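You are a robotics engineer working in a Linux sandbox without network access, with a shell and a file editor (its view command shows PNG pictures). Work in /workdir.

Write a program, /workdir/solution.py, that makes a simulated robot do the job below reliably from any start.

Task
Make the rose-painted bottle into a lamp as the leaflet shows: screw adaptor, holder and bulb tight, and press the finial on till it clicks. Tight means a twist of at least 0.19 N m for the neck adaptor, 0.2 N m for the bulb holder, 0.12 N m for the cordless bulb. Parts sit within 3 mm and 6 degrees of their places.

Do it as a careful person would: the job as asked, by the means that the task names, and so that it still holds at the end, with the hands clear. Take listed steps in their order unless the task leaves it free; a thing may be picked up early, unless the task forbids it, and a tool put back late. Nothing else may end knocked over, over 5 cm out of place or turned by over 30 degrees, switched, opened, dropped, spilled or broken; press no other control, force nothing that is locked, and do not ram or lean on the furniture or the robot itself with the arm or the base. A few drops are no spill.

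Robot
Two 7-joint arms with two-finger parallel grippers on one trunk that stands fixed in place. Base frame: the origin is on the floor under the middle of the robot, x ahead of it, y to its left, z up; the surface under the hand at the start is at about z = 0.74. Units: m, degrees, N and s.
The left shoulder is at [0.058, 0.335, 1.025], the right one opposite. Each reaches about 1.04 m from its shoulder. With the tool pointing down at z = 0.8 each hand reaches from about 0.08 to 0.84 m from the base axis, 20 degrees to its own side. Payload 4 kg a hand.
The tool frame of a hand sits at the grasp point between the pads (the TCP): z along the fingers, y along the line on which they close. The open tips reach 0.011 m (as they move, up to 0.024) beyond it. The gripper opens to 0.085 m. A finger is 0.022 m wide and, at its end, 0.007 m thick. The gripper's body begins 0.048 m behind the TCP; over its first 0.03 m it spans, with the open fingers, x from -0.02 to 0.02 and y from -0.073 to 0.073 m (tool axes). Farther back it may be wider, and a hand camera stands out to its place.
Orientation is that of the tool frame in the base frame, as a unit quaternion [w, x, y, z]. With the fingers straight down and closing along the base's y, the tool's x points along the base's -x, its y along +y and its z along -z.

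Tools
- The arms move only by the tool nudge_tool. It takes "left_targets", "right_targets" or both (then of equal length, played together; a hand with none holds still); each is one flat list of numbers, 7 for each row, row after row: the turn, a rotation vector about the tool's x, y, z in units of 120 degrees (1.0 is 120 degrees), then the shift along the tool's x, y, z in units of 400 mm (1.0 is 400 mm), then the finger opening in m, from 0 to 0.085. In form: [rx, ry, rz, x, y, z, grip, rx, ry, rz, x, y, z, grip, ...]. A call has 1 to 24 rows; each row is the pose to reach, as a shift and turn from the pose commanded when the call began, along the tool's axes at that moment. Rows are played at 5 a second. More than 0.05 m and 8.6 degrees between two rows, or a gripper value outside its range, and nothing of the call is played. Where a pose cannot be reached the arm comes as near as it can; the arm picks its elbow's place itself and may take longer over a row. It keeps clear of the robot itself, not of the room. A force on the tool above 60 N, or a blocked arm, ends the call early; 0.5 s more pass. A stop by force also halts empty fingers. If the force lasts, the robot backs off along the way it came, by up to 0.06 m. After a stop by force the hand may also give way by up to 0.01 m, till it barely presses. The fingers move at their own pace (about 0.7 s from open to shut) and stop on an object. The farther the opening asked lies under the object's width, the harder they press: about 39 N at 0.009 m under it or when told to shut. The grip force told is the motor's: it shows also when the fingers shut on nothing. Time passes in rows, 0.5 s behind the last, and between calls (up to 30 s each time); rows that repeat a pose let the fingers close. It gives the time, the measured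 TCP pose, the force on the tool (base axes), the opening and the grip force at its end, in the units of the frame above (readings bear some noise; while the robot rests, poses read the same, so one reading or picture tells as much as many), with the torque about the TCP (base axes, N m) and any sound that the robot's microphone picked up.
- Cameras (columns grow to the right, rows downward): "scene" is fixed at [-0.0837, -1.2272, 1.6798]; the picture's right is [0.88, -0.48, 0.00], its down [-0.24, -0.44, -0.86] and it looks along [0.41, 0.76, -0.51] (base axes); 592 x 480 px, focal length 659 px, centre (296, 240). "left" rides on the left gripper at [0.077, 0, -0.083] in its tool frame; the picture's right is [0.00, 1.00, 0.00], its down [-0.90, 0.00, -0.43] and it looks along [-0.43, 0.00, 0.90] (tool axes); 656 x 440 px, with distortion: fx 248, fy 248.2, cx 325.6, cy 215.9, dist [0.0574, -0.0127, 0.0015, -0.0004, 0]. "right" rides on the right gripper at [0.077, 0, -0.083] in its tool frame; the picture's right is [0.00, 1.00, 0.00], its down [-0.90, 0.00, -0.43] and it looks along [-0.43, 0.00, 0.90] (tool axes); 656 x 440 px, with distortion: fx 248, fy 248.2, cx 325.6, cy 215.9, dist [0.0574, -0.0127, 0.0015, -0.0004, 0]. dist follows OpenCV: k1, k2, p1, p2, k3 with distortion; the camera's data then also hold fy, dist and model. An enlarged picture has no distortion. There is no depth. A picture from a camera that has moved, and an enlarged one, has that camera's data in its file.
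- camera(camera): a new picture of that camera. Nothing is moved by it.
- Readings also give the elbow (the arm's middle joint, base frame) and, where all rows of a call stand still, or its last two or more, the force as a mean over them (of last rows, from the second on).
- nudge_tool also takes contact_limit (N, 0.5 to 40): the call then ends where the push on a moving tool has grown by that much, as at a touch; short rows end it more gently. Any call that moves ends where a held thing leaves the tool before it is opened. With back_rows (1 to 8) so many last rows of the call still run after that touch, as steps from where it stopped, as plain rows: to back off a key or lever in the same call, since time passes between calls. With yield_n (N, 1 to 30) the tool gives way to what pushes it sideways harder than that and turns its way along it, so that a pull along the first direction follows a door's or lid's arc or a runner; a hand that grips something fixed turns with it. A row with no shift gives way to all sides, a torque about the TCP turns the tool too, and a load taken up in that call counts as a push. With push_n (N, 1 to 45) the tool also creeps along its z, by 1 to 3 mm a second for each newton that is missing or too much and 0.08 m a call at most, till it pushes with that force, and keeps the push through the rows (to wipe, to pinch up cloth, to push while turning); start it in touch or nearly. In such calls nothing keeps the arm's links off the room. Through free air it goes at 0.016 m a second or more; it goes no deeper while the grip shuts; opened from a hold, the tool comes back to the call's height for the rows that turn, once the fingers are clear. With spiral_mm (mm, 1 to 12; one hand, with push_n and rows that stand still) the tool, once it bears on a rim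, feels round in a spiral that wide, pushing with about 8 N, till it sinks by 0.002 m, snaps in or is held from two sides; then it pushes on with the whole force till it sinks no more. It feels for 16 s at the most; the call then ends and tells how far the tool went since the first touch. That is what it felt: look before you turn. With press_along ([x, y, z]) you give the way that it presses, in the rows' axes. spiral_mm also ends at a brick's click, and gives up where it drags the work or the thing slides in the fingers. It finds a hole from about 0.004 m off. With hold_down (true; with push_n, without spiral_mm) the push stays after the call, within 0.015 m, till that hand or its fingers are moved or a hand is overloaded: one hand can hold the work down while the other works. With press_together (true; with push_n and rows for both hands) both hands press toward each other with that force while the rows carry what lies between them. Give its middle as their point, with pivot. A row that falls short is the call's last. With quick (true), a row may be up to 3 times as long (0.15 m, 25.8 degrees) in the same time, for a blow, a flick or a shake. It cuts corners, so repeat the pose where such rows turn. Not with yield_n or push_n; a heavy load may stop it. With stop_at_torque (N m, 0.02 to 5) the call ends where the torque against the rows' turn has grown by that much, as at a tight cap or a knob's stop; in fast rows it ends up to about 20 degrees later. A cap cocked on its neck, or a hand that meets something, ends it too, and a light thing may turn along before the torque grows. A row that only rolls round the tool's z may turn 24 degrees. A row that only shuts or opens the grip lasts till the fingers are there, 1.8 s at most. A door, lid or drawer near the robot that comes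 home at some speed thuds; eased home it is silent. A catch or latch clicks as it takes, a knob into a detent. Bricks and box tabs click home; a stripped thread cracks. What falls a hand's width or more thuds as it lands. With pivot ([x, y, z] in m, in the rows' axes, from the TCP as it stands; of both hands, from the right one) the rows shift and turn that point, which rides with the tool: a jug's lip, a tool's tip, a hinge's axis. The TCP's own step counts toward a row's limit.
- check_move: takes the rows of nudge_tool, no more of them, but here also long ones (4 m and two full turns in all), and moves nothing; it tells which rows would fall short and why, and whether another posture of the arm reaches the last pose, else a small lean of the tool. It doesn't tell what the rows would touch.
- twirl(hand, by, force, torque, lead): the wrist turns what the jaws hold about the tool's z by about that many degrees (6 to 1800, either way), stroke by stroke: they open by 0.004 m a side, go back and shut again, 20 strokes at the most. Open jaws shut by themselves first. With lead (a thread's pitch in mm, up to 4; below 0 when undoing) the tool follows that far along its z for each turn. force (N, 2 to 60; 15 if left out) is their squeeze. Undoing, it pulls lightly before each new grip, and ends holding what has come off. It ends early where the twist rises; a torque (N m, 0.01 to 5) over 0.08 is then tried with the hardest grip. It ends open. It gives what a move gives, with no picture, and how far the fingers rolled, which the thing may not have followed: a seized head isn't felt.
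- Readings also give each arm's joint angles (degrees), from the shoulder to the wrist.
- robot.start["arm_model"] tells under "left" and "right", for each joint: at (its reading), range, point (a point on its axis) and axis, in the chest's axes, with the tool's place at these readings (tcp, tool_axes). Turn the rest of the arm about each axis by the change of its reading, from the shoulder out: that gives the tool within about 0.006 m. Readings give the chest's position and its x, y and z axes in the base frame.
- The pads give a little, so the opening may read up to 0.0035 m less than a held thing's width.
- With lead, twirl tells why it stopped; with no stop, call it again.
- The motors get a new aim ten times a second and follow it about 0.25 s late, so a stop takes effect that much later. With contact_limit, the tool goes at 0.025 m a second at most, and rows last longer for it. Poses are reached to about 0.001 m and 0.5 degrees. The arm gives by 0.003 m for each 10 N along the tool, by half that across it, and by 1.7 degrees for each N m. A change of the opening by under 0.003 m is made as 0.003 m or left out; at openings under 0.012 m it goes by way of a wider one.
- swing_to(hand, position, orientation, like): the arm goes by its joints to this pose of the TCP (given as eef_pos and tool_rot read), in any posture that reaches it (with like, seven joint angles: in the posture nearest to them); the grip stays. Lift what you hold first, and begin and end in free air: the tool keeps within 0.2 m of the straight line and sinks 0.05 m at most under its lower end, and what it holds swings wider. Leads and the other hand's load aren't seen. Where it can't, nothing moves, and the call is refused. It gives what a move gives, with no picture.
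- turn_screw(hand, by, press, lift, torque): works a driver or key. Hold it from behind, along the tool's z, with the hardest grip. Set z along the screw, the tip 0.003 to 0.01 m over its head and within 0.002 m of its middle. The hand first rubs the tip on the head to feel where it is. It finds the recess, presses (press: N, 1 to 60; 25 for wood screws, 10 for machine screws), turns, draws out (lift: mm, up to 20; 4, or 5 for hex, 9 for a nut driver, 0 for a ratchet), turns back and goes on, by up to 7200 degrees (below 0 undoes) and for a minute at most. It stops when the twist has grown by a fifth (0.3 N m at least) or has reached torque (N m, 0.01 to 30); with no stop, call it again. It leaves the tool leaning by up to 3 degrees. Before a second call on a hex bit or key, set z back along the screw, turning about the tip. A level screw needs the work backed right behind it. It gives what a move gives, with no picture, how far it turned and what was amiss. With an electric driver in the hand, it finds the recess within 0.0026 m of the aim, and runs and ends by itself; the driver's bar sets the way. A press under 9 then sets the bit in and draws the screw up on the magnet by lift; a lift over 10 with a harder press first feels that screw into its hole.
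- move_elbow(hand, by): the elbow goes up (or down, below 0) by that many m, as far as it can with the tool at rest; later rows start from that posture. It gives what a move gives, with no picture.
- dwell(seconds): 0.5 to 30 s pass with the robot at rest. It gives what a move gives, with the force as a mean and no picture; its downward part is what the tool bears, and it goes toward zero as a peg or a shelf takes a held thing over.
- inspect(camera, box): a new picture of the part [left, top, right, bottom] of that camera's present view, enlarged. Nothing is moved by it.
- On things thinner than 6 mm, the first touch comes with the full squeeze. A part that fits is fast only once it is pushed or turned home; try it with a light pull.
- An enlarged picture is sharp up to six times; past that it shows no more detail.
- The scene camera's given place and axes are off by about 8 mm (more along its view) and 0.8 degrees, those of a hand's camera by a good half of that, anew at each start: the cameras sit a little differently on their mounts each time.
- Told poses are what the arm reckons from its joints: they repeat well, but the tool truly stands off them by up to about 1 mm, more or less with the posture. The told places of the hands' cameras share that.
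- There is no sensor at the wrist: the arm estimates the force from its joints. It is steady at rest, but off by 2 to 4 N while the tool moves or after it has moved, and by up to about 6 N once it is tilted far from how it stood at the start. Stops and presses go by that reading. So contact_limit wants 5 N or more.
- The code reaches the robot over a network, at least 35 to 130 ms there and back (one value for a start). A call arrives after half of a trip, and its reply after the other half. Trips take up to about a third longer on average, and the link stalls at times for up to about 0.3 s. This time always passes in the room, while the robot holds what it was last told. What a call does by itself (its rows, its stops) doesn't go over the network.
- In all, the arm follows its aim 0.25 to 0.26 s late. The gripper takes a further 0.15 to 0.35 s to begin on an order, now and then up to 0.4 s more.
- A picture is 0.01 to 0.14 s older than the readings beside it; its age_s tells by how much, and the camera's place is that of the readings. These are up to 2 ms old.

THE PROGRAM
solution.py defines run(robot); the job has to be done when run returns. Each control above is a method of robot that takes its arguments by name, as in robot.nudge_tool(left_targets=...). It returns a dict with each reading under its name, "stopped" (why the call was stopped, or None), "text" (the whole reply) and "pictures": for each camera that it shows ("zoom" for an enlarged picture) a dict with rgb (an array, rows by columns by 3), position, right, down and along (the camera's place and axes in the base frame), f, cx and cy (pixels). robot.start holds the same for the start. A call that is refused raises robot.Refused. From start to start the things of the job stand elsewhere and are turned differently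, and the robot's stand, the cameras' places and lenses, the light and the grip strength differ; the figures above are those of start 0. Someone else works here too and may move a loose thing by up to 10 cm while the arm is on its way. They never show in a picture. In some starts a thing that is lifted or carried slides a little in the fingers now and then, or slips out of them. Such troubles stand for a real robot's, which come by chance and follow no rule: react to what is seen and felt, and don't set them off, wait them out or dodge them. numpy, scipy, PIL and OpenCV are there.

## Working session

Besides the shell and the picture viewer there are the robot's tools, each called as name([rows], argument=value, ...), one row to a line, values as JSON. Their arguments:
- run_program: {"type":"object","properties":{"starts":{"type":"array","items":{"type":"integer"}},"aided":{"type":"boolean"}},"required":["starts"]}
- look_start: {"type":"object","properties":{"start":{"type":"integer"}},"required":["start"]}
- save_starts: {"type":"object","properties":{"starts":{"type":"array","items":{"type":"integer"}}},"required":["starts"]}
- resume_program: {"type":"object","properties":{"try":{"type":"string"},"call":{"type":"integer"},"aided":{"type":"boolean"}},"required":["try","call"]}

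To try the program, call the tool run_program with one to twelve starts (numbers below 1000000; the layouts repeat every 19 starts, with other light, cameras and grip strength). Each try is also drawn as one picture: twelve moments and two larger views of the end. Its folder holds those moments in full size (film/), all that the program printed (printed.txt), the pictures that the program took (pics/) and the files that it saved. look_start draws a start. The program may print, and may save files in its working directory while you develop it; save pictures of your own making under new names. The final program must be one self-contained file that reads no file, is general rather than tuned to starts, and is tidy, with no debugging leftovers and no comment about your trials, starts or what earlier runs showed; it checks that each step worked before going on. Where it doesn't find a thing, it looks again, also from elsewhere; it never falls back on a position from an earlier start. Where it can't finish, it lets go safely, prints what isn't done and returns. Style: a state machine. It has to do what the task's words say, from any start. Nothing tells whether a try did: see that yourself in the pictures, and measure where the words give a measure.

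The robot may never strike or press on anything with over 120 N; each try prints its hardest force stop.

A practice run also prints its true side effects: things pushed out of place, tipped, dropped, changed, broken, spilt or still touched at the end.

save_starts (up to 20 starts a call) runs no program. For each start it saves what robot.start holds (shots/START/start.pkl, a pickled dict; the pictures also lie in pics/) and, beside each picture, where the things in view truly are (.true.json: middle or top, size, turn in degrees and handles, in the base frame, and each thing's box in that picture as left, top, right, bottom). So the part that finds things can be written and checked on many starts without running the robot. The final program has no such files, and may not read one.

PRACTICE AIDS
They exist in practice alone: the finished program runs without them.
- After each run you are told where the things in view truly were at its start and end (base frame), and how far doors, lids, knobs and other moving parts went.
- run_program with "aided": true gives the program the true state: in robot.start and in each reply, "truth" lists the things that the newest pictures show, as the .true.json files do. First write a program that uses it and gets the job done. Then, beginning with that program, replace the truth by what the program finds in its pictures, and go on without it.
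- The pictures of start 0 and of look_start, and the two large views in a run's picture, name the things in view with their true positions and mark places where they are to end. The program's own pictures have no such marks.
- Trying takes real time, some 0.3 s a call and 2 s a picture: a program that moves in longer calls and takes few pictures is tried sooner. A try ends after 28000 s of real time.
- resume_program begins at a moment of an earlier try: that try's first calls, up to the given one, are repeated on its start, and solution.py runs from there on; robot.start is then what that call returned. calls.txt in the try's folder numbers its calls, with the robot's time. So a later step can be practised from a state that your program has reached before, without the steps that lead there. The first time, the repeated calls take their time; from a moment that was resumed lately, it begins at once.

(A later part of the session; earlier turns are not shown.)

```bash
cd /workdir && cat src/j_job.py
```

```text
# ---------------------------------------------------------------- the job

class Step:
    """One step of the leaflet: a part, the kind it goes on, its seat there (mm), how far above the seat it begins to enter
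    and comes to rest by itself (mm), the yaws it may have, and its thread if it has one."""

    def __init__(self, kind, on, seat, rise, rest=0.0, yaws=ROUND, thread=None, turn=0):
        self.kind, self.on, self.rise, self.rest, self.yaws, self.thread = kind, on, rise * MM, rest * MM, yaws, thread
        self.seat = pose(R=rot(UP, turn)) @ pose(np.array(seat) * MM)
        self.highest = self.rest + min(4 * MM, 0.8 * (self.rise - self.rest))


Thread = collections.namedtuple('Thread', 'pitch twist grip')

STEPS = [
    Step(BOTTLE, FOOT, (0, 0, 12), 16),
    Step(ADAPTOR, BOTTLE, (0, 0, 137), 13, 6, thread=Thread(3.0, 0.34, Grip(ADAPTOR, (0, 0, 14), 35, 46, (3.5,), (0,), stand_off=0.075))),
    Step(DISH, ADAPTOR, (0, 0, 17), 63),
    Step(BLACK_BEAD, ADAPTOR, (0, 0, 25.5), 54.5),
    Step(WHITE_BEAD, ADAPTOR, (0, 0, 38.5), 41.5),
    Step(BLACK_BEAD, ADAPTOR, (0, 0, 51.5), 28.5),
    Step(BASE, ADAPTOR, (0, 0, 64.5), 15.5),
    Step(HOLDER, ADAPTOR, (0, 0, 68), 12, 6, thread=Thread(1.5, 0.34, Grip(HOLDER, (0, 0, 26), 30, 41, (8,), (0,)))),
    Step(BULB, HOLDER, (0, 0, 23), 11, 8, thread=Thread(2.8, 0.24, Grip(BULB, (0, 0, 35.3), 35, 46, (10,), (0,)))),
    *(Step(PANEL, BASE, (36.15, 0, 3.5), 14.1, yaws=TWO_WAYS, turn=turn) for turn in SQUARE),
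    Step(ROOF, BASE, (0, 0, 84.5), 7, yaws=SQUARE),
    Step(FINIAL, ROOF, (0, 0, 33), 8, 1),
]
# The tilts at which each kind may rest on the table, the usual one first.
RESTS = {FOOT: [0], BOTTLE: [0, 90], ROOF: [0, 155], BASE: [0, 180], ADAPTOR: [101, 0], DISH: [0, 180], HOLDER: [0, 90, 180],
         BULB: [72], WHITE_BEAD: [0, 90], BLACK_BEAD: [0, 90], FINIAL: [90, 0], PANEL: [90]}
SURVEY = [(0.42, 0.08), (0.66, 0.1), (0.64, 0.36), (0.4, 0.34)]
STEADY_GRIP = Grip(BOTTLE, (0, 0, 65), 58, 85, (20,), (75, 90), stand_off=0.07)
# The shut fingers wait 12 mm over the finial, with their tips or with their sides.
PRESS_GRIPS = [Grip(FINIAL, (0, 0, 38.2), 0, 0, (1,), (0,), stand_off=0.01), Grip(FINIAL, (0, 0, 48.2), 0, 0, (11,), (90,), stand_off=0.01)]
SHIFT_GRIPS = [Grip(FINIAL, (0, 0, 16), 20, 32, (8,), (tilt,)) for tilt in (0, 45, 70, 90)]
PATIENCE = 9
SEEN = 0.35


class Job:
    """The state machine. Each state is a method that returns the next one."""

    def __init__(self, robot):
        self.robot = robot
        self.world = World([step.kind for step in STEPS] + [FOOT])
        self.arms = [Arm(robot, name, self.world) for name in ('right', 'left')]
        self.arms[0].other, self.arms[1].other = self.arms[::-1]
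        self.arm, self.index, self.troubles, self.missing, self.tried = self.arms[0], 0, 0, None, []

    def run(self):
        state = self.survey
        while state:
            try:
                self.world.settle()
                state = state()
            except (Trouble, self.robot.Refused, ValueError) as trouble:
                print(f'step {self.index + 1}: {trouble}')
                self.troubles += 1
                self.missing = trouble.part if isinstance(trouble, Lost) else self.missing
                state = self.recover if self.troubles < PATIENCE else self.give_up

    @property
    def step(self):
        return STEPS[self.index]

    @property
    def part(self):
        return self.world.parts[self.index]

    @property
    def mate(self):
        return self.first(self.step.on)

    def first(self, kind):
        return next(part for part in self.world.parts if part.kind is kind)

    def seats(self, above=2 * MM):
        """The poses that the part of this step may have, a little above where it comes to rest in the lamp."""
        seat = self.mate.pose @ self.step.seat @ along(self.step.rest + above)
        return np.array([seat @ pose(R=rot(UP, yaw)) for yaw in self.step.yaws])

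    # States

    def survey(self):
        """Calibrates the hand cameras, and finds board, parts and clutter."""
        world, views = self.world, []
        for arm in self.arms:
            arm.other.park()
            trust, own = 0, []
            for point in self.survey_points(arm):
                own.append(arm.overlook(point, 0.43))
                if trust < 0.88:
                    mount, hue, score = calibrate(arm.shoot((140, 205, 510, 440)), arm.opening)
                    if score > trust:
                        arm.mount, grey, trust = mount, hue, score
            arm.wood = wood_hue(own, grey)
            for view in own:
                view.camera, view.wood = view.own[0][1] @ arm.mount, arm.wood
            views += own
        board = find_board(views, (0.15, -0.65), (0.9, 0.65))
        if board.score < 0.55:
            raise Trouble('the rack with the panels is not to be seen')
        world.board = board.pose
        for part, slot in zip((part for part in world.parts if part.kind is PANEL), RACK):
            part.pose = world.board @ slot
        for least, kind in itertools.product((0.65, 0.42), RESTS):
            for part in world.parts:
                if part.kind is kind and part.pose is None:
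                    self.spot(part, views, RESTS[kind][:2 if kind is BOTTLE else 1], least)
        world.map_clutter(views)
        return self.pick

    def find(self):
        """Looks for a missing part, first round its last place and then all over the table."""
        part, views = self.missing, []
        hint, part.pose = part.hint if part.pose is None else part.middle, None
        arms = sorted((arm for arm in self.arms if not arm.part), key=lambda arm: 0 if hint is None else -arm.side * hint[1])
        if hint is not None:
            views += self.look_round(arms[0], flat(hint) + TABLE * UP)
            self.spot(part, views, RESTS[part.kind], 0.55, hint)
        for arm in arms:
            if part.pose is None:
                arm.other.park()
                views += [arm.overlook(point, 0.4) for point in self.survey_points(arm)]
                self.spot(part, views, RESTS[part.kind], 0.55 if arm is not arms[-1] else 0.4)
        part.hint = hint
        if part.pose is None:
            raise Trouble(f'the {part.kind.name} is nowhere to be seen')
        self.world.map_clutter(views)
        self.missing = None
        return self.recover

    def find_lamp(self):
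        """Measures anew where the lamp stands, by its foot, and looks whether its newest part is still on it."""
        foot, part, arm = self.first(FOOT), self.part, self.arm.other if self.arm.part else self.arm
        views, loose = self.look_round(arm, foot.middle), World([])
        loose.board, loose.parts = self.world.board, [part for part in self.world.parts if not part.mounted]
        found = search(FOOT, views, loose, foot.middle - 0.22, foot.middle + 0.22, 0)
        if found.score > SEEN:
            self.world.relocate(foot, found.pose)
            self.world.settle()
        self.missing = None
        if part.mounted and self.refit(part, arm.side_views(apply(part.pose, part.kind.skin))).score < SEEN:
            self.missing, part.mounted = part, False
        return self.recover

    def pick(self):
        """Looks closely at the part of this step, takes it and lifts it."""
        part = self.part
        for needed in (self.mate, part):
            if needed.pose is None:
                raise Lost(needed)
        way = self.way(self.arms, 0.3)
        arm = self.arm = way.arm
        arm.other.park()
        for _ in range(3):
            arm.set_opening(way.grip.opening)
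            planned = part.pose @ way.tool
            self.locate(arm, part, planned @ along(-STAND_OFF), way.q)
            way = self.way([arm], 2.0)
            distance, turn = apart(planned, part.pose @ way.tool)
            if distance < 0.025 and turn < 25 and way.grip.opening == arm.asked:
                break
        tool = part.pose @ way.tool
        if turn >= 25:
            arm.travel(tool @ along(-STAND_OFF), way.q)
        arm.set_opening(way.grip.opening)
        self.tried.append(tool)
        arm.take(way.grip, tool)
        arm.part, arm.hold, part.pose = part, inv(arm.pose) @ part.pose, None
        self.lift(arm)
        self.check_hold(arm)
        return self.place

    def place(self):
        """Brings the part over its place, lines it up there and lowers it till it rests."""
        arm, part, step, mate = self.arm, self.part, self.step, self.mate
        arm.other.park()
        q, cost = place_costs(arm, arm.grip, self.seats(5 * MM) @ inv(arm.hold), step.rise + HOVER, True, 0.3)
        if not np.isfinite(cost.min()):
            return self.set_down
        seat, planned = step.seat @ pose(R=rot(UP, step.yaws[cost.argmin()])), arm.hold

        def over(height, aside=np.zeros(3)):
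            return shifted(mate.pose @ seat @ along(height) @ inv(arm.hold), aside)

        def height():
            return (inv(mate.pose @ seat) @ arm.pose @ arm.hold)[2, 3]

        sight = self.sight_shade if part.kind is ROOF else self.sight_mate
        aim = sight(arm, over(step.rise + HOVER), q[cost.argmin()])
        arm.move(over(step.rise + HOVER, aim))
        self.check_hold(arm, watched=part.kind is BULB or self.troubles > 0)
        distance, turn = apart(planned, arm.hold)
        if distance > 3 * MM or turn > 6:
            raise Trouble('it slid in the hand')
        for aside in aim + self.pecks():
            arm.move(over(step.rise + 3 * MM, aside), within=0.25 * MM)
            arm.feel(over(step.rise - 4 * MM, aside), row=MM)
            print('entry', height() / MM, step.rise / MM, arm.force)
            if height() < max(step.rise - 2.5 * MM, step.highest):
                break
            arm.move(over(step.rise + 4 * MM, aside))
        else:
            raise Trouble('it does not enter')
        if aim.any():
            arm.move(over(step.rise - 4 * MM, aside - aim))
        if height() > step.rest + 8 * MM:
            arm.feel(over(step.rest + 3 * MM, aside - aim))
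        arm.feel(over(step.rest - 4 * MM, aside - aim), row=MM)
        print('rest', height() / MM, step.rest / MM, arm.force)
        if not step.rest - 3 * MM < height() < step.highest:
            raise Trouble('it does not go home')
        part.pose, part.mounted = mate.pose @ seat @ along(step.rest), True
        arm.let_go()
        return self.fasten()

    def fasten(self):
        return self.screw if self.step.thread else self.press if self.part.kind is FINIAL else self.check

    def screw(self):
        """Takes the part from above and twirls it tight, while the other hand steadies the bottle."""
        part, (pitch, twist, grip) = self.part, self.step.thread
        way = self.reach_over([grip])
        arm = way.arm
        self.steady(arm.other)
        self.locate(arm, part, part.pose @ way.tool @ along(-0.025), way.q)
        arm.take(grip, part.pose @ way.tool)
        tight = False
        for _ in range(6):
            reply = arm.call('twirl', hand=arm.name, by=1080, force=25, torque=twist, lead=pitch)
            tight = 'twist' in (reply['stopped'] or '') and reply['fingers rolled'] < 45
            if tight:
                break
        arm.let_go()
        arm.other.let_go()
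        if not tight:
            raise Trouble('it does not come tight')
        part.pose = self.mate.pose @ self.step.seat
        return self.check

    def press(self):
        """Presses the finial down with the shut fingertips, harder and harder, till it clicks."""
        part, world = self.part, self.world
        if 'snap' not in world.sounds:
            way = self.reach_over(PRESS_GRIPS)
            arm = way.arm
            self.locate(arm, part, part.pose @ way.tool, way.q)
            over = part.pose @ way.tool
            arm.move(over, within=0.5 * MM)
            arm.feel(shifted(over, -0.02 * UP), row=2 * MM)
            for force in (12, 20, 28, 36, 45):
                if 'snap' not in world.sounds:
                    back = shifted(arm.pose, flat(over[:3, 3] - arm.pose[:3, 3]))
                    arm.play([back] * 10, arm.pose, push_n=force, press_along=(-UP @ over[:3, :3]).tolist())
                    print('press', force, (arm.pose[:3, 3] - over[:3, 3]) / MM, arm.force)
            arm.move(shifted(over, 0.01 * UP), row=0.005)
        if 'snap' not in world.sounds:
            raise Trouble('it does not click')
        part.pose = self.mate.pose @ self.step.seat
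        return self.check

    def check(self):
        """Looks whether the part sits in its place."""
        part, arm = self.part, self.arm

        def seated(found):
            off = apply(inv(part.pose), found.pose[:3, 3])
            print('check', found.score, off / MM, angle(found.pose[:3, 2], UP))
            return found.score > SEEN and norm(off[:2]) < 4 * MM and abs(off[2]) < 3 * MM and angle(found.pose[:3, 2], UP) < 6

        found = self.refit(part, [arm.look(apply(part.pose, part.kind.skin))])
        if not seated(found):
            found = self.refit(part, self.views(arm, part, arm.pose, arm.q))
            if found.score <= SEEN:
                raise Lost(part)
            if not seated(found):
                if self.fasten() == self.check:
                    part.pose, part.mounted = found.pose, False
                raise Trouble('it does not sit in its place')
        if part.kind is FINIAL:
            return self.centre
        self.index, self.troubles, self.tried, self.world.sounds = self.index + 1, 0, [], ''
        return self.pick

    def centre(self):
        """The roof has play on the panels: shifts it by the finial till it sits square over the base."""
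        arm, finial, roof, base = self.arm, self.part, self.mate, self.first(BASE)
        views = arm.side_views(np.concatenate([apply(part.pose, part.kind.skin) for part in (base, roof)]))
        self.adopt(base, self.refit(base, views))
        found = self.refit(roof, views)
        if found.score < SEEN:
            raise Lost(roof)
        off, spin = flat(apply(found.pose, ROOF.middle) - roof.middle), bearing((found.pose @ inv(roof.pose))[:3, 0])
        print('roof off', off / MM, spin)
        if norm(off) < 1.5 * MM and abs(spin) < 3:
            return self.finish
        self.adopt(roof, found)
        way = self.reach_over(SHIFT_GRIPS)
        arm = way.arm
        self.locate(arm, roof, finial.pose @ way.tool @ along(-STAND_OFF), way.q)
        arm.take(way.grip, finial.pose @ way.tool)
        arm.move(shifted(turned(finial.pose @ way.tool, rot(UP, -spin), finial.middle), 0.5 * MM * UP - off), within=0.3 * MM, row=MM)
        arm.let_go()
        self.troubles += 1
        return self.centre if self.troubles < PATIENCE else self.give_up

    def set_down(self):
        """Puts the part on a free place of the board, to be taken anew."""
        arm, part = self.arm, self.arm.part
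        for rests in self.rests():
            q, cost = place_costs(arm, arm.grip, rests @ inv(arm.hold), LIFT, True, 0.3)
            if np.isfinite(cost.min()):
                break
        else:
            raise Trouble('no way to set it down')
        arm.travel(shifted(rests[cost.argmin()], LIFT * UP) @ inv(arm.hold), q[cost.argmin()])
        arm.feel(shifted(arm.pose, -(LIFT + 0.012) * UP), row=3 * MM)
        part.pose = arm.pose @ arm.hold
        arm.let_go()
        self.troubles += 1
        return self.pick if self.troubles < PATIENCE else self.give_up

    def recover(self):
        """Frees the hands, and decides where to go on."""
        if self.world.board is None:
            return self.survey
        for arm in (self.arm, self.arm.other):
            self.withdraw(arm)
        if self.missing:
            return self.find_lamp if self.missing.mounted else self.find
        if self.arm.part:
            return self.set_down if self.troubles == 5 and self.part.kind is not PANEL else self.place
        return self.fasten() if self.part.mounted else self.pick

    def give_up(self):
        """Puts down what is in the hand, and tells what is left."""
        for action in (lambda: self.withdraw(self.arm), lambda: self.withdraw(self.arm.other), lambda: self.arm.part and self.set_down()):
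            with contextlib.suppress(Trouble, self.robot.Refused, ValueError):
                action()
        print('Not done:', ', '.join(step.kind.name for step in STEPS[self.index:]))
        return self.finish

    def finish(self):
        for arm in self.arms:
            with contextlib.suppress(Trouble, self.robot.Refused):
                arm.park(0.34)

    # Looking

    def survey_points(self, arm):
        """Points of the table to look at; after a trouble they are other ones."""
        jitter = flat(arm.random.uniform(-0.06, 0.06, 3)) * (self.troubles > 0)
        return [np.array([x, y * arm.side, TABLE]) + jitter for x, y in SURVEY]

    def look_round(self, arm, point):
        """Wide views of the table round a point."""
        arm.other.park()
        views, first = [], arm.random.uniform(0, 120)
        for k in range(3):
            with contextlib.suppress(Trouble):
                views.append(arm.overlook(point + 0.07 * heading(first + 120 * k), 0.3))
        return views

    def spot(self, part, views, tilts, least, near=None):
        """Searches the views for a part, near a point or all over the table."""
        middle, reach = (self.world.board[:3, 3] + 0.045 * X, np.array([0.315, 0.58, 0])) if near is None else (near, 0.2)
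        best = Fit(None, least - 0.03)
        for tilt in tilts:
            if views and best.score < 0.75:
                best = better(best, search(part.kind, views, self.world, middle - reach, middle + reach, tilt), 0.03)
        part.pose = best.pose
        if part.kind is FOOT and best.pose is not None:
            part.pose, part.mounted = pose(flat(part.middle) + BOARD_TOP * UP), True

    def views(self, arm, part, base, like, points=None):
        """Two close views of a part from near a tool pose."""
        others, views = self.world.body([part], part.middle), []
        if points is None:
            skin = part.kind.skin
            points = apply(part.pose, skin[skin[:, 2] > part.kind.height - 0.04] if part.mounted and arm.part else skin)
            points = points[clearance(others, points) > -MM]
        points = points[::1 + len(points) // 100]
        for tool in vantages(arm, base, like, points, others):
            arm.travel(tool, like)
            views.append(arm.look(points))
        return views

    def locate(self, arm, part, base, like):
        """Measures a part's pose anew."""
        self.adopt(part, self.refit(part, self.views(arm, part, base, like)))

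    def adopt(self, part, found):
        if found.score < SEEN:
            raise Lost(part)
        self.world.relocate(part, found.pose)

    def refit(self, part, views):
        """The best fit of a part near its last pose."""
        kind, start, others = part.kind, part.pose, self.world.body([part], part.middle)
        if part.mounted:
            lean = 3 if kind in (PANEL, ROOF) else 0.4
            slack, tilt, reach = (2 * MM, 2 * MM, 1.2 * MM), (lean, lean, 5), (6 * MM, 6 * MM, 6 * MM)
            starts = [start @ pose(R=rot(UP, yaw)) for yaw in (range(-42, 45, 6) if kind is BASE else [0])]
            starts += [start @ pose(R=rot(Y, a)) for a in (-3, 3) if kind is PANEL]
        else:
            slack, tilt, reach = 4 * MM, 12, (0.012, 0.012, 0)
            starts = [turned(start, rot(axis, a), part.middle) for axis in (X, Y, UP) for a in (-15, 15)] + [start]
        found = match(kind, [start], views, slack, tilt, 3 * MM, others)
        if found.score < 0.7:
            starts = [drawn(kind, T, views, grid(reach, 0.0015), others) for T in starts]
            found = better(found, match(kind, starts, views, slack, tilt, 2 * MM, others), 0.03)
        if not part.mounted and angle(found.pose[:3, 2], UP) < 6:
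            upright = turned(found.pose, align(found.pose[:3, 2], UP), apply(found.pose, kind.middle))
            found = better(match(kind, [upright], views, slack, (0.05, 0.05, 5), MM, others), found, 0.04)
        return found

    def sight_mate(self, arm, base, like):
        """Measures the part that takes the held one; returns how far aside of the seat to aim."""
        self.locate(arm, self.mate, base, like)
        return np.zeros(3)

    def sight_shade(self, arm, base, like):
        """Measures the lamp by its bulb and its leaning panels; returns how far aside of the seat their opening is best entered."""
        bulb, panels = self.first(BULB), [part for part in self.world.parts if part.kind is PANEL]
        rims = [apply(panel.pose, PANEL.skin[PANEL.skin[:, 2] > 0.08]) for panel in panels]
        views = self.views(arm, bulb, base, like, np.concatenate(rims + [apply(bulb.pose, BULB.skin[BULB.skin[:, 2] > 0.035])]))
        self.adopt(bulb, self.refit(bulb, views))
        lean, errors = np.zeros(3), []
        for panel in panels:
            found, out = self.refit(panel, views), panel.pose[:3, 0]
            if found.score > SEEN:
                top = apply(found.pose, 2 * PANEL.middle) - apply(panel.pose, 2 * PANEL.middle)
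                lean += out * (out @ top)
                errors.append((top[2], bearing((found.pose @ inv(panel.pose))[:3, 0])))
        print('shade', lean / MM, np.array(errors) * (1000, 1))
        higher, spin = np.median(errors or [(0, 0)], 0)
        self.world.relocate(self.mate, self.mate.pose @ pose(higher * UP, rot(UP, spin)))
        return lean / 4

    def check_hold(self, arm, watched=False):
        """Measures how the part lies in the hand, since it may have slid; if watched, with the other hand's camera too."""
        views = []
        if watched and not arm.dropped():
            with contextlib.suppress(Trouble):
                views.append(self.watch(arm))
        views.append(arm.look_at_load())
        if arm.dropped():
            raise Trouble('it slipped out of the hand')
        found = match_load(arm.part.kind, arm.hold, arm.grip.point, views)
        if found.score < SEEN:
            raise Trouble('it is not seen in the hand')
        arm.hold = found.pose

    def watch(self, arm):
        """A view of the held part from the side, in the tool frame; the part that takes it ties the two arms' frames together."""
        mate, skin, held = self.mate, arm.part.kind.skin, arm.pose @ arm.hold
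        end = apply(held, skin[skin[:, 2] < 0.02])
        screens = moved(hand_solids(arm.opening), arm.pose) + self.world.body(near=mate.middle)
        arm.other.face(end.mean(0), Arm.SIDE_RAYS, [
            8 * hidden(screens, end, end.mean(0) - ray).mean() - 4 * (unit(flat(ray)) @ arm.pose[:3, 1]) ** 2 for ray in Arm.SIDE_RAYS])
        view = arm.other.look(np.concatenate([apply(held, skin), apply(mate.pose, mate.kind.skin)]))
        view.own += moved(arm.own(), arm.pose)
        found = self.refit(mate, [view])
        if found.score < SEEN:
            raise Lost(mate)
        view.camera, view.own = inv(arm.pose) @ mate.pose @ inv(found.pose) @ view.camera, moved(screens, inv(arm.pose))
        return view

    # Handling

    def rests(self):
        """For each way in which the part of this step may rest, the most upright first: its poses on free places of the board."""
        kind, spots = self.part.kind, self.world.free_spots(self.mate.middle)
        if kind is PANEL:
            yield np.array([self.world.board @ RACK[self.index % 4 - 1] @ pose(2 * MM * UP, rot(UP, yaw)) for yaw in TWO_WAYS])
        for tilt in sorted(RESTS[kind]):
            leans = [rot(UP, a) @ rot(Y, tilt) for a in range(0, 360 if tilt else 90, 45)]
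            yield np.array([resting(kind, lean @ rot(UP, yaw), spot, BOARD_TOP + 2 * MM)
                            for spot in spots for lean in leans for yaw in self.step.yaws])

    def way(self, arms, haste):
        """The best way to bring the part of this step to the lamp, or else to a free place on the way there."""
        goals = itertools.chain([(self.seats(), self.step.rise)], ((rests, 0) for rests in self.rests() if self.troubles))
        for seats, rise in goals:
            way = best_way(arms, self.part, seats, rise + HOVER, haste, self.tried)
            if way.arm:
                return way
        raise Lost(self.part)

    def lift(self, arm):
        """Lifts the held part straight up, clear of the table or of its place in the lamp."""
        below = apply(inv(self.seats(0)[0]), (arm.pose @ arm.hold)[:3, 3])
        rise = self.step.rise + HOVER - self.step.rest - below[2] if norm(below[:2]) < 0.02 else LIFT
        arm.move(shifted(arm.pose, max(rise, 0) * UP), row=0.015)

    def pecks(self):
        """Shifts at which to try to enter a part; the more trouble it gave, the wider they are."""
        ring = [0.8 * MM * (1 + self.troubles // 4) * heading(a + 45 * self.troubles) for a in SQUARE]
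        return np.array([np.zeros(3)] + ring * (self.troubles > 1)) @ self.mate.pose[:3, :3].T

    def withdraw(self, arm):
        """Draws a hand back from what it touches, with its part if it still has it."""
        if arm.dropped():
            part, T, seats = arm.part, arm.pose @ arm.hold, self.seats(0)
            arm.let_go()
            part.hint = T[:3, 3]
            if norm(flat(T[:3, 3] - seats[0, :3, 3])) < 5 * MM:
                part.pose, part.mounted = min(seats, key=lambda seat: apart(seat, T)[1]), True
            else:
                self.missing = part
        elif arm.part:
            if arm.room(apply(arm.pose @ arm.hold, arm.part.kind.skin), 0, False).min() < 5 * MM:
                self.lift(arm)
        elif arm.grip:
            arm.let_go()

    def reach_over(self, grips):
        """Brings the better hand before one of the grasps of this step's mounted part."""
        part, ways = self.part, []
        for arm, grip in itertools.product(self.arms, grips):
            tools = grip.choices[0][:, 0]
            q, cost = place_costs(arm, grip, part.pose @ tools, grip.stand_off - 0.02, haste=0.3, without=[part])
            sweep = (part.pose @ tools)[:, :3, :3] @ heading(75)
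            cost = cost + (arm is not self.arm) + np.abs(q[:, 6]) / 200 - 0.4 * arm.side * sweep[:, 1]
            ways.append(Way(cost.min(), arm, grip, tools[cost.argmin()], q[cost.argmin()]))
        way = min(ways, key=lambda way: way.cost)
        if not np.isfinite(way.cost):
            raise Trouble('no hand reaches over it')
        self.arm = way.arm
        way.arm.other.park()
        way.arm.set_opening(way.grip.opening)
        way.arm.travel(shifted(part.pose @ way.tool, way.grip.stand_off * UP), way.q)
        return way

    def steady(self, arm):
        """Holds the bottle from the side, so that it cannot turn or tip."""
        bottle, grip = self.first(BOTTLE), STEADY_GRIP
        tools = bottle.pose @ grip.choices[0].reshape(-1, 4, 4)
        q, cost = arm.postures(np.stack([tools @ along(-grip.stand_off), tools], 1))
        cost = cost + hand_cost(self.world, tools, grip, [bottle]) + np.tile(grip.choices[1], len(ROUND))
        cost = cost + 1.5 * (1 + arm.side * tools[:, 1, 2]) - 3 * tools[:, 2, 2]
        if not np.isfinite(cost.min()):
            raise Trouble('no way to steady the bottle')
        tool = tools[cost.argmin()]
        arm.set_opening(WIDE)
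        found = self.refit(bottle, self.views(arm, bottle, tool @ along(-grip.stand_off), q[cost.argmin()]))
        if found.score < SEEN:
            raise Lost(bottle)
        arm.take(grip, shifted(tool, flat(apply(found.pose, grip.point) - apply(bottle.pose, grip.point))))


def run(robot):
    Job(robot).run()
```

```bash
cd /workdir && cat src/h_arm.py src/i_plan.py
```

```text
# ---------------------------------------------------------------- the arms

class Trouble(Exception):
    """A step went wrong."""


class Lost(Trouble):
    """A part is not where it was."""

    def __init__(self, part):
        super().__init__(f'the {part.kind.name} is not where it was')
        self.part = part


class Arm:
    """One arm with its hand and camera: readings, straight moves, pictures, and free paths through the air."""
    SWIVELS, FLIPS = np.radians(np.arange(-100, 101, 20)), np.array([1.0, -1.0])
    SIDE_RAYS = np.array([0.25 * unit(heading(a) - 0.55 * UP) for a in range(0, 360, 15)])
    MARGIN = 0.025

    def __init__(self, robot, name, world):
        self.robot, self.name, self.world, self.other = robot, name, world, None
        self.side = 1 if name == 'left' else -1
        self.chain = Chain(robot.start['arm_model'][name], np.array(robot.start['chest position']))
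        self.lens = robot.start['pictures'][name]
        self.mount, self.wood, self.bias = MOUNT, (0, 0), np.zeros(3)
        self.asked, self.grip, self.part, self.hold = WIDE, None, None, None
        self.random = np.random.default_rng(0)
        self.read(robot.start)

    def read(self, reply):
        position, turn, self.q, self.opening, self.force, self.moment = (np.array(reply[f'{self.name}_{key}'], float) for key in (
            'eef_pos', 'tool_rot', 'joint angles', 'opening', 'ft_force', 'moment'))
        self.pose = pose(position + self.bias, Rotation.from_quat(np.roll(turn, -1)).as_matrix())

    def call(self, control, **arguments):
        reply = getattr(self.robot, control)(**arguments)
        self.read(reply)
        self.other.read(reply)
        self.world.sounds += str(reply.get('heard', ''))
        return reply

    # Straight moves

    def play(self, rows, base, **options):
        """Plays tool poses as rows from the base pose; returns why the call was stopped, if it was."""
        steps = [np.r_[rotvec(D[:3, :3]) / 120, D[:3, 3] / 0.4, self.asked] for D in inv(base) @ np.array(rows)]
        return self.call('nudge_tool', **{f'{self.name}_targets': np.concatenate(steps).round(6).tolist()}, **options)['stopped']

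    def slide(self, goal, row=0.03, **options):
        """Moves the tool along a straight line in rows of at most this length; returns why it was stopped, if it was."""
        distance, turn = apart(self.pose, goal)
        count = int(max(distance / row, turn / 7)) + 1
        rows = [between(self.pose, goal, k / count) for k in range(count + 1)]
        for k in range(0, count, 24):
            stopped = self.play(rows[k + 1:k + 25], rows[k], **options)
            if stopped:
                return stopped
        return None

    def move(self, goal, within=3 * MM, row=0.03):
        """Moves the tool through free air, and corrects what is left over."""
        for _ in range(4):
            stopped = self.slide(goal, row)
            if stopped:
                raise Trouble(f'the {self.name} arm was stopped: {stopped}')
            distance, turn = apart(self.pose, goal)
            if distance < within and turn < 0.3 + within / MM / 2:
                return
        if distance > within + 2 * MM or turn > 3:
            raise Trouble(f'the {self.name} arm falls short')

    def feel(self, goal, row=5 * MM, limit=6):
        """Moves the tool till it touches something; returns how far it is short of the goal."""
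        way, free = unit(goal[:3, 3] - self.pose[:3, 3]), self.force
        for _ in range(3):
            stopped = self.slide(goal, row, contact_limit=limit)
            short = float((goal[:3, 3] - self.pose[:3, 3]) @ way)
            if self.dropped():
                raise Trouble('it slipped out of the hand')
            if not stopped or short < MM or (free - self.force) @ way > limit / 2:
                break
        return short

    # The hand

    def set_opening(self, opening):
        self.asked = opening
        self.play([self.pose], self.pose)

    def pinches(self):
        """Whether the shut fingers stand as far apart as the grasp is wide."""
        return -min(8 * MM, 0.7 * self.grip.width) < self.opening - self.grip.width < 3 * MM

    def dropped(self):
        return self.part is not None and not self.pinches()

    def take(self, grip, tool):
        """Comes down the tool's axis to a grasp and shuts the hand."""
        self.travel(tool @ along(-min(grip.stand_off, apart(self.pose, tool)[0])), self.q)
        self.grip = grip
        if self.feel(tool) > 2 * MM:
            raise Trouble('the hand meets something')
        if apart(self.pose, tool)[0] > 0.4 * MM:
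            self.slide(tool)
        self.set_opening(0.0)
        print('grasp', self.opening / MM, self.force)
        if not self.pinches():
            raise Trouble('the grasp missed')

    def let_go(self):
        """Opens the hand and draws it back from its grasp."""
        grip, self.grip, self.part = self.grip, None, None
        self.set_opening(grip.opening)
        self.slide(self.pose @ along(-grip.stand_off), row=0.015)

    # Pictures

    def shoot(self, box):
        """An enlarged picture, once the arm has come to rest; its camera's data give the tool's pose more finely than the readings."""
        self.call('dwell', seconds=0.5)
        picture = self.robot.inspect(camera=self.name, box=[int(edge) for edge in box])['pictures']['zoom']
        axes = Rotation.from_matrix(np.c_[picture['right'], picture['down'], picture['along']]).as_matrix()
        tool = pose(picture['position'], axes) @ inv(MOUNT)
        self.bias, self.pose = self.bias + tool[:3, 3] - self.pose[:3, 3], tool
        return picture

    def frame(self, points):
        """The box of the camera's picture that holds the points (tool frame)."""
        local = apply(inv(MOUNT), points)
        pixels = self.lens['f'] * local[:, :2] / np.maximum(local[:, 2:], 0.03) + (self.lens['cx'], self.lens['cy'])
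        size = np.array(self.lens['rgb'].shape[1::-1])
        half = np.clip(np.ptp(pixels, axis=0) / 2 + 18, 37, size / 2)
        middle = np.clip((pixels.min(0) + pixels.max(0)) / 2, half, size - half)
        return np.r_[middle - half, middle + half]

    def own(self):
        """The solids of the hand and of what it holds, in the tool frame."""
        if self.part is None:
            return hand_solids(self.asked)
        return hand_solids(self.opening) + self.part.kind.at(self.hold)

    def look(self, points=None):
        """A view of the points, or a wide view."""
        picture = self.shoot((106, 0, 546, 298) if points is None else self.frame(apply(inv(self.pose), points)))
        return View(picture, self.pose @ self.mount, moved(self.own(), self.pose), self.wood)

    def look_at_load(self):
        """A view, in the tool frame, of the part in the hand."""
        picture = self.shoot(self.frame(apply(self.hold, self.part.kind.skin)))
        return View(picture, self.mount, hand_solids(self.opening), self.wood)

    # Clearance

    def balls(self):
        """Balls (x, y, z, radius) that fill the hand and what it holds, in the tool frame."""
        if self.part is None:
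            return hand_balls(self.asked)
        return np.concatenate([hand_balls(self.opening), self.part.kind.balls(self.hold)])

    def body(self):
        """The whole arm as an obstacle."""
        balls, links = self.balls(), np.concatenate([self.chain.forward(self.q)[1], self.chain.column])
        return [(Balls(balls[balls[:, 3] > 4 * MM]), self.pose), (Balls(np.c_[links, np.full(len(links), LINK_RADIUS)]), np.eye(4))]

    def room(self, centres, radii, shy=True, without=()):
        """The clearance of balls from things, and with shy from the other arm, which is given a wider berth."""
        room = np.minimum(self.world.room(centres, without), self.world.clutter(centres) + 0.01)
        if shy:
            room = np.minimum(room, clearance(self.other.body(), centres, 0.13) - 0.02)
        return room - radii

    def arm_room(self, T, links, shy=True):
        """The clearance of the links from things, and of wrist and hand from the arm's own column and upper arm."""
        hand = apply(T, [(0, 0, -0.02), (0, 0, -0.1), (0.06, 0, -0.11), (0, 0, -0.19)])
        near = np.concatenate([np.broadcast_to(self.chain.column, links.shape[:-2] + (5, 3)), links[..., :4, :]], -2)
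        own = norm(np.concatenate([hand, links[..., 9:, :]], -2)[..., None, :] - near[..., None, :, :]).min((-1, -2)) - 2 * LINK_RADIUS
        return np.minimum(own, self.room(links, LINK_RADIUS, shy).min(-1))

    def posture_room(self, q):
        (T, links), balls = self.chain.forward(q), self.balls()
        return np.minimum(self.arm_room(T, links), self.room(apply(T, balls[:, :3]), balls[:, 3]).min(-1))

    # Postures and paths

    def postures(self, paths, shy=True, haste=0.4):
        """For each short path of tool poses (paths, poses, 4, 4): the best posture for its first pose, and that one's cost."""
        q, room = self.chain.inverse(paths[:, None, None], self.SWIVELS[:, None, None], self.FLIPS[:, None])
        room = np.where(np.abs(q - q[..., :1, :]).max((-1, -2)) < 75, room.min(-1), -1)
        bent = np.abs(q[..., [1, 5]]).min((-1, -2))
        q = q[..., 0, :]
        cost = np.where(room > 2, 2 * ramp(-room, -25, 0) ** 2 + 0.5 * ramp(-bent, -25, 0) + haste * np.abs(q - self.q).max(-1) / 90
                        + 0.3 * (self.SWIVELS[:, None] - 0.4 * self.side) ** 2, np.inf)
        able = np.isfinite(cost)
        if able.any():
            gap = self.arm_room(*self.chain.forward(q[able]), shy)
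            cost[able] += np.where(gap > -0.02, 4 * ramp(-gap, -0.04, 0.02) ** 2, np.inf)
        cost, q = cost.reshape(len(paths), -1), q.reshape(len(paths), -1, 7)
        return q[np.arange(len(paths)), cost.argmin(1)], cost.min(1)

    def reaches(self, tools, q):
        """Which tool poses the arm reaches by a short move from a posture."""
        swivel, flip = self.chain.manner(q)
        found, room = self.chain.inverse(tools[..., None, :, :], swivel + np.array([-0.2, 0, 0.2]), flip)
        return ((room > 3) & (np.abs(found - q).max(-1) < 60)).any(-1)

    def route(self, goal):
        """Postures from the present one to the goal, with free straight joint moves between them."""
        ends = np.array([self.q, goal])
        nodes = [ends]
        for q in ends:
            T = self.chain.forward(q)[0]
            rises = [h * UP + back * unit(flat(self.chain.shoulder - T[:3, 3])) for h in (0.05, 0.12, 0.25) for back in (0, 0.1)]
            raised, room = self.chain.inverse(shifted(T, np.array(rises + [-0.06 * T[:3, 2]])), *self.chain.manner(q))
            nodes.append(raised[room > 2])
        spread = np.array([25, 20, 20, 20, 25, 25, 25]) * self.random.normal(size=(150, 7)) * self.random.uniform(0.5, 1.8, (150, 1))
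        between_ends = self.q + self.random.uniform(0, 1, (150, 1)) * (goal - self.q) + spread - (0, 12, 0, 0, 0, 0, 0)
        nodes = np.concatenate(nodes + [between_ends.clip(self.chain.low + 5, self.chain.high - 5)])
        end_room = self.posture_room(ends)

        def free(q):
            slack = end_room[:, None] - 3 * MM + 0.6 * MM * np.maximum(np.abs(q - ends[:, None])[..., :6].max(-1) - 3, 0)
            return self.posture_room(q) >= np.minimum(self.MARGIN, slack.min(0))

        nodes = nodes[free(nodes)]
        lengths = cdist(nodes, nodes, 'chebyshev') + 0.3 * cdist(nodes, nodes) + 20
        checked = set()
        for _ in range(400):
            before = dijkstra(lengths, indices=0, return_predecessors=True)[1]
            if before[1] < 0:
                break
            path = [1]
            while path[0]:
                path.insert(0, before[path[0]])
            for a, b in zip(path, path[1:]):
                if (a, b) not in checked and not free(np.linspace(nodes[a], nodes[b], 2 + int(np.abs(nodes[a] - nodes[b]).max() / 2))).all():
                    lengths[a, b] = lengths[b, a] = np.inf
                    break
                checked.add((a, b))
            else:
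                return nodes[path]
        raise Trouble(f'the {self.name} arm finds no free way')

    def pieces(self, start, end):
        """A straight joint move, cut so that the tool keeps close to a straight line in each piece."""
        line = self.chain.forward(np.linspace(start, end, 11))[0][:, :3, 3]
        if norm(line - np.linspace(line[0], line[-1], 11)).max() < 0.1 and line[:, 2].min() > line[[0, -1], 2].min() - 0.025:
            return [end]
        return self.pieces(start, (start + end) / 2) + self.pieces((start + end) / 2, end)

    def travel(self, goal, like):
        """Goes round all obstacles to a tool pose, in the manner of a posture."""
        q, room = self.chain.inverse(goal, *self.chain.manner(like))
        q = q if room > 1 else like
        line = np.array([between(self.pose, goal, share) for share in np.linspace(0, 1, 9)])
        balls = self.balls()
        if np.abs(q - self.q).max() < 45:
            room = self.room(apply(line, balls[:, :3]), balls[:, 3]).min(-1)
            if self.reaches(line, self.q).all() and room.min() > min(room[0] - MM, room[-1] - MM, self.MARGIN):
                return self.move(goal)
        route = self.route(q)
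        stops = [stop for a, b in zip(route, route[1:]) for stop in self.pieces(a, b)]
        for stop in stops:
            self.swing(stop, goal if stop is stops[-1] else None)

    def swing(self, q, T=None):
        """Goes by the joints to a posture, or to a tool pose near it; in two halves if the whole is refused."""
        T = self.chain.forward(q)[0] if T is None else T
        try:
            stopped = self.call('swing_to', hand=self.name, position=(T[:3, 3] - self.bias).tolist(), like=q.tolist(),
                                orientation=np.roll(Rotation.from_matrix(T[:3, :3]).as_quat(), 1).tolist())['stopped']
        except self.robot.Refused:
            if np.abs(q - self.q).max() < 25:
                return self.move(T)
            self.swing((self.q + q) / 2)
            return self.swing(q, T)
        if stopped:
            raise Trouble(f'the {self.name} arm was stopped: {stopped}')

    def go_to_best(self, tools, costs=0):
        """Travels to the most convenient of several tool poses."""
        balls = self.balls()
        q, cost = self.postures(tools[:, None])
        room = self.room(apply(tools, balls[:, :3]), balls[:, 3]).min(-1)
        cost = cost + costs + np.where(room > 0.01, 5 * ramp(-room, -2 * self.MARGIN, 0), np.inf)
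        if not np.isfinite(cost.min()):
            raise Trouble(f'the {self.name} arm cannot reach there')
        self.travel(tools[cost.argmin()], q[cost.argmin()])

    def park(self, aside=0.52):
        """Takes the arm out of the other one's way."""
        place = np.array([0.33, aside * self.side, 1.1])
        if norm(self.pose[:3, 3] - place) > 0.05:
            self.go_to_best(np.array([pose(place, rot(UP, yaw) @ DOWN) for yaw in range(0, 360, 20)]))

    def face(self, point, rays, costs):
        """Brings the camera to where its wide view has a point in the middle, at the end of one of the rays."""
        sight, spins = unit(MOUNT[:3, :3] @ (0, -0.25, 1)), [rot(UP, yaw) @ DOWN for yaw in range(0, 360, 30)]
        tools = [pose(point - ray, align(R @ sight, ray) @ R) @ pose(-MOUNT[:3, 3]) for ray in rays for R in spins]
        self.go_to_best(np.array(tools), np.repeat(costs, len(spins)))

    def overlook(self, point, height):
        """A wide view of the table round a point, from about this far above it."""
        ways = list(itertools.product((0, 0.1), (-15, 0, 15, 30, 45)))
        out = unit(flat(point - self.chain.shoulder))
        self.face(point, [(height + higher) * (np.tan(np.radians(lean)) * out - UP) for higher, lean in ways],
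                  [(lean / 25) ** 2 + 30 * higher for higher, lean in ways])
        return self.look()

    def side_views(self, points):
        """Two views of the points from the side, at about a right angle to each other."""
        middle, rays, views = points.mean(0), self.SIDE_RAYS, []
        for _ in range(2):
            alike = sum(unit(flat(rays)) @ unit(flat(middle - view.camera[:3, 3])) for view in views)
            self.face(middle, rays, np.zeros(len(rays)) + 8 * alike ** 2)
            views.append(self.look(points))
        return views
# ---------------------------------------------------------------- grasps

ROUND, SQUARE, TWO_WAYS = range(0, 360, 15), range(0, 360, 90), (0, 180)
ANY_TILT = range(-165, 181, 15)
STAND_OFF, LIFT, HOVER = 0.04, 0.06, 0.012


class Grip:
    """Ways to pinch a part at a point (mm): the width there, the opening to come with, how far the fingertips may go past
    the point, and the tool's tilts and yaws in the part's frame. A tilt above 0 puts the camera on top."""

    def __init__(self, kind, point, width, opening, bites, tilts=ANY_TILT, yaws=ROUND, stand_off=STAND_OFF):
        self.kind, self.point, self.width, self.opening = kind, np.array(point) * MM, width * MM, opening * MM
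        self.bites, self.tilts, self.yaws, self.stand_off = bites, tilts, yaws, stand_off

    def choices(self):
        """Tool poses in the part's frame (yaws, choices, 4, 4), and the cost and the tilt of each choice."""
        tools, costs, tilts = [], [], []
        for tilt, bite, aside in itertools.product(self.tilts, self.bites, (0, -4, 4)):
            R = rot(Y, tilt) @ DOWN
            tool = pose(self.point - R @ (aside * MM, 0, tip(self.width) - bite * MM), R)
            balls = np.concatenate([hand_balls(self.opening), hand_balls(self.width)[PAD_BALLS:]])
            path = pose(R=rot(UP, self.yaws[0])) @ np.array([tool @ along(-back) for back in (0, 0.015, 0.03)])
            if (clearance(self.kind.body, apply(path, balls[:, :3])) - balls[:, 3]).min() > 1.5 * MM:
                tools.append(tool)
                costs.append(1.5 * (1 - bite / max(self.bites)) ** 2 + 0.1 * abs(aside))
                tilts.append(tilt)
        return np.array([pose(R=rot(UP, yaw)) @ np.array(tools) for yaw in self.yaws]), np.array(costs), np.array(tilts)


GRIPS = [
    Grip(BOTTLE, (0, 0, 142), 26.5, 50, (18,), range(-30, 46, 15)),
    Grip(BOTTLE, (0, 0, 62), 58, 85, (12, 17, 22), (45, 60, 75, 90, 105, -60, -75, -90)),
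    Grip(ADAPTOR, (0, 0, 8.5), 35, 49, (5, 8, 11)),
    Grip(DISH, (0, 0, 5.5), 42, 54, (2, 3, 4.3)),
    Grip(BLACK_BEAD, (0, 0, 6.5), 29, 41, (2.5, 4, 5.3)),
    Grip(WHITE_BEAD, (0, 0, 6.5), 29, 41, (2.5, 4, 5.3)),
    Grip(BASE, (0, 36.25, 13), 9.5, 22, (3, 5, 7.5), yaws=SQUARE),
    Grip(BASE, (0, -36.25, 13), 9.5, 22, (3, 5, 7.5), yaws=SQUARE),
    Grip(HOLDER, (0, 0, 26), 30, 42, (4, 7, 10)),
    Grip(BULB, (0, 0, 35.3), 35, 48, (5, 8, 11)),
    Grip(PANEL, (0, 0, 79), 3, 17, (8, 12), yaws=(90, 270)),
    Grip(PANEL, (0, 0, 60), 64, 78, (0.7,), (90,), yaws=TWO_WAYS),
    Grip(ROOF, (0, 0, 28), 22, 36, (3, 5, 7.5)),
    Grip(FINIAL, (0, 0, 16), 20, 32, (2.5, 4, 6, 8)),
]


def hand_cost(world, tools, grip, without=()):
    """The cost of coming to each tool pose with the open hand and closing it there: 0 with ample room, infinite with none."""
    wide, shut = hand_balls(grip.opening), hand_balls(grip.width)[:PAD_BALLS]
    balls = np.concatenate([shut, wide] + [wide[PAD_BALLS - 8:] - (0, 0, back, 0) for back in (0.02, 0.04)])
    behind = np.maximum(tip(grip.width) - np.r_[shut[:, 2], wide[:, 2], np.tile(wide[PAD_BALLS - 8:, 2], 2)], 0)
    cost = np.full(len(tools), np.inf)
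    able = (world.room(apply(tools, shut[:, :3]), without) - shut[:, 3]).min(-1, initial=1) > 0.6 * MM
    centres = apply(tools[able], balls[:, :3])
    tight = (world.room(centres, without) - balls[:, 3] - 0.02 * behind).min(-1, initial=1)
    ample = ((world.room(centres + 5 * MM * UP, without) - balls[:, 3]) / (5 * MM + 0.1 * behind)).min(-1, initial=1)
    clutter = (world.clutter(centres) - balls[:, 3]).min(-1, initial=1)
    cost[able] = np.where(tight > 0.5 * MM, 4 * (1 - ample) ** 2 + 40 * np.maximum(0.01 - clutter, 0), np.inf)
    return cost


def place_costs(arm, grip, tools, rise, shy=False, haste=0.0, without=()):
    """For tool poses at which a part sits in its place: the posture at the given height over it, and the cost."""
    cost = hand_cost(arm.world, tools, grip, without) + 0.3 * (angle(tools[:, :3, 2], -UP) / 45) ** 2 + 1.5 * np.maximum(-tools[:, 2, 0], 0)
    q, able = np.zeros((len(tools), 7)), np.isfinite(cost)
    if able.any():
        paths = np.stack([shifted(tools[able], (rise + 0.01) * UP), tools[able], tools[able] @ along(-STAND_OFF)], 1)
        q[able], effort = arm.postures(paths, shy, haste)
        cost[able] += effort
        if shy:
            balls = hand_balls(grip.opening)
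            room = (clearance(arm.other.body(), apply(paths, balls[:, :3]), 0.13) - balls[:, 3]).min((-1, -2))
            cost[able] += np.where(room > 0.02, 4 * ramp(-room, -0.06, -0.02), np.inf)
    return q, cost


Way = collections.namedtuple('Way', 'cost arm grip tool q')


def best_way(arms, part, seats, rise, haste=0.3, avoid=()):
    """The best arm and grasp (tool pose in the part's frame) to take a part and bring it to one of its seats."""
    world, best = arms[0].world, Way(np.inf, *[None] * 4)
    gap = world.room(apply(part.pose, part.kind.skin), [part]).min()
    rested = shifted(part.pose, -np.clip(gap, -3 * MM, 3 * MM) * UP * (part.kind is not PANEL))
    for grip in (grip for grip in GRIPS if grip.kind is part.kind):
        tools, costs, tilts = grip.choices
        picks = rested @ tools
        lean = angle(picks[..., :3, 2], -UP)
        cost = np.where(lean < 62, costs + 0.6 * (lean / 45) ** 2, np.inf)
        for failed in avoid:
            cost += 2 * (angle(picks[..., :3, 0], failed[:3, 0]) < 25)
        able = np.isfinite(cost)
        cost[able] += hand_cost(world, picks[able], grip, [part])
        able = np.isfinite(cost).any(0)
        some = seats[::1 + len(seats) // 8, None] @ tools[0, able]
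        cost[:, able] += 0.5 * hand_cost(world, some.reshape(-1, 4, 4), grip, [part]).reshape(some.shape[:2]).min(0)
        short = [(yaw, np.flatnonzero(tilts == tilt)[cost[yaw, tilts == tilt].argmin()]) for yaw in range(len(tools)) for tilt in set(tilts)]
        short = sorted((k for k in short if np.isfinite(cost[k])), key=lambda k: cost[k])[:120]
        for arm in arms if short else ():
            at = np.array([picks[k] for k in short])
            q, effort = arm.postures(np.stack([at @ along(-STAND_OFF), at, shifted(at, LIFT * UP)], 1), False, haste)
            placing = {}
            for n in np.argsort(effort + [cost[k] for k in short]):
                k = short[n]
                if effort[n] + cost[k] < best.cost:
                    if k[1] not in placing:
                        placing[k[1]] = place_costs(arm, grip, seats @ tools[0, k[1]], rise)[1].min()
                    if effort[n] + cost[k] + placing[k[1]] < best.cost:
                        best = Way(effort[n] + cost[k] + placing[k[1]], arm, grip, tools[k], q[n])
    return best


def vantages(arm, base, like, points, others, spacing=0.03):
    """Two tool poses near the base pose that show the points well and from different sides, the nearer one last."""
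    shifts = (grid((2, 2, 1), 1) + UP) * spacing
    tools, balls = shifted(base, shifts), arm.balls()

    def room(poses):
        return arm.room(apply(poses, balls[:, :3]), balls[:, 3]).min(-1)

    least = min(room(base) - MM, 0.015)
    local = apply(np.linalg.inv(tools), points)
    sight = apply(inv(arm.mount), local)
    seen = (np.abs(sight[..., :2]) < sight[..., 2:] * (1.0, 0.75)).all(-1)
    seen &= ~hidden(arm.own(), local.reshape(-1, 3), arm.mount[:3, 3]).reshape(seen.shape)
    eyes = (tools @ arm.mount)[:, :3, 3]
    worth = np.array([(mask & ~hidden(others, points, eye)).mean() for mask, eye in zip(seen, eyes)])
    able = arm.reaches(tools, like) & (np.minimum(room(tools), room(shifted(base, shifts / 2))) > least) | (norm(shifts) == 0)
    print('vantage', spacing, worth[able].max())
    if worth[able].max() < 0.3 and spacing < 0.08:
        return vantages(arm, base, like, points, others, spacing + 0.03)
    worth = worth / max(worth.max(), 0.1) + arm.random.uniform(0, 0.05, len(worth))
    last = np.where(able, worth - 0.12 * norm(shifts) / spacing, -9).argmax()
    able &= room(shifted(base, (shifts + shifts[last]) / 2)) > least
    parallax = angle(eyes - points.mean(0), eyes[last] - points.mean(0))
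    first = np.where(able, worth * (0.4 + 0.6 * ramp(parallax, 0, 25)) - 0.045 * norm(shifts) / spacing, -9).argmax()
    return tools[[first, last]]
```

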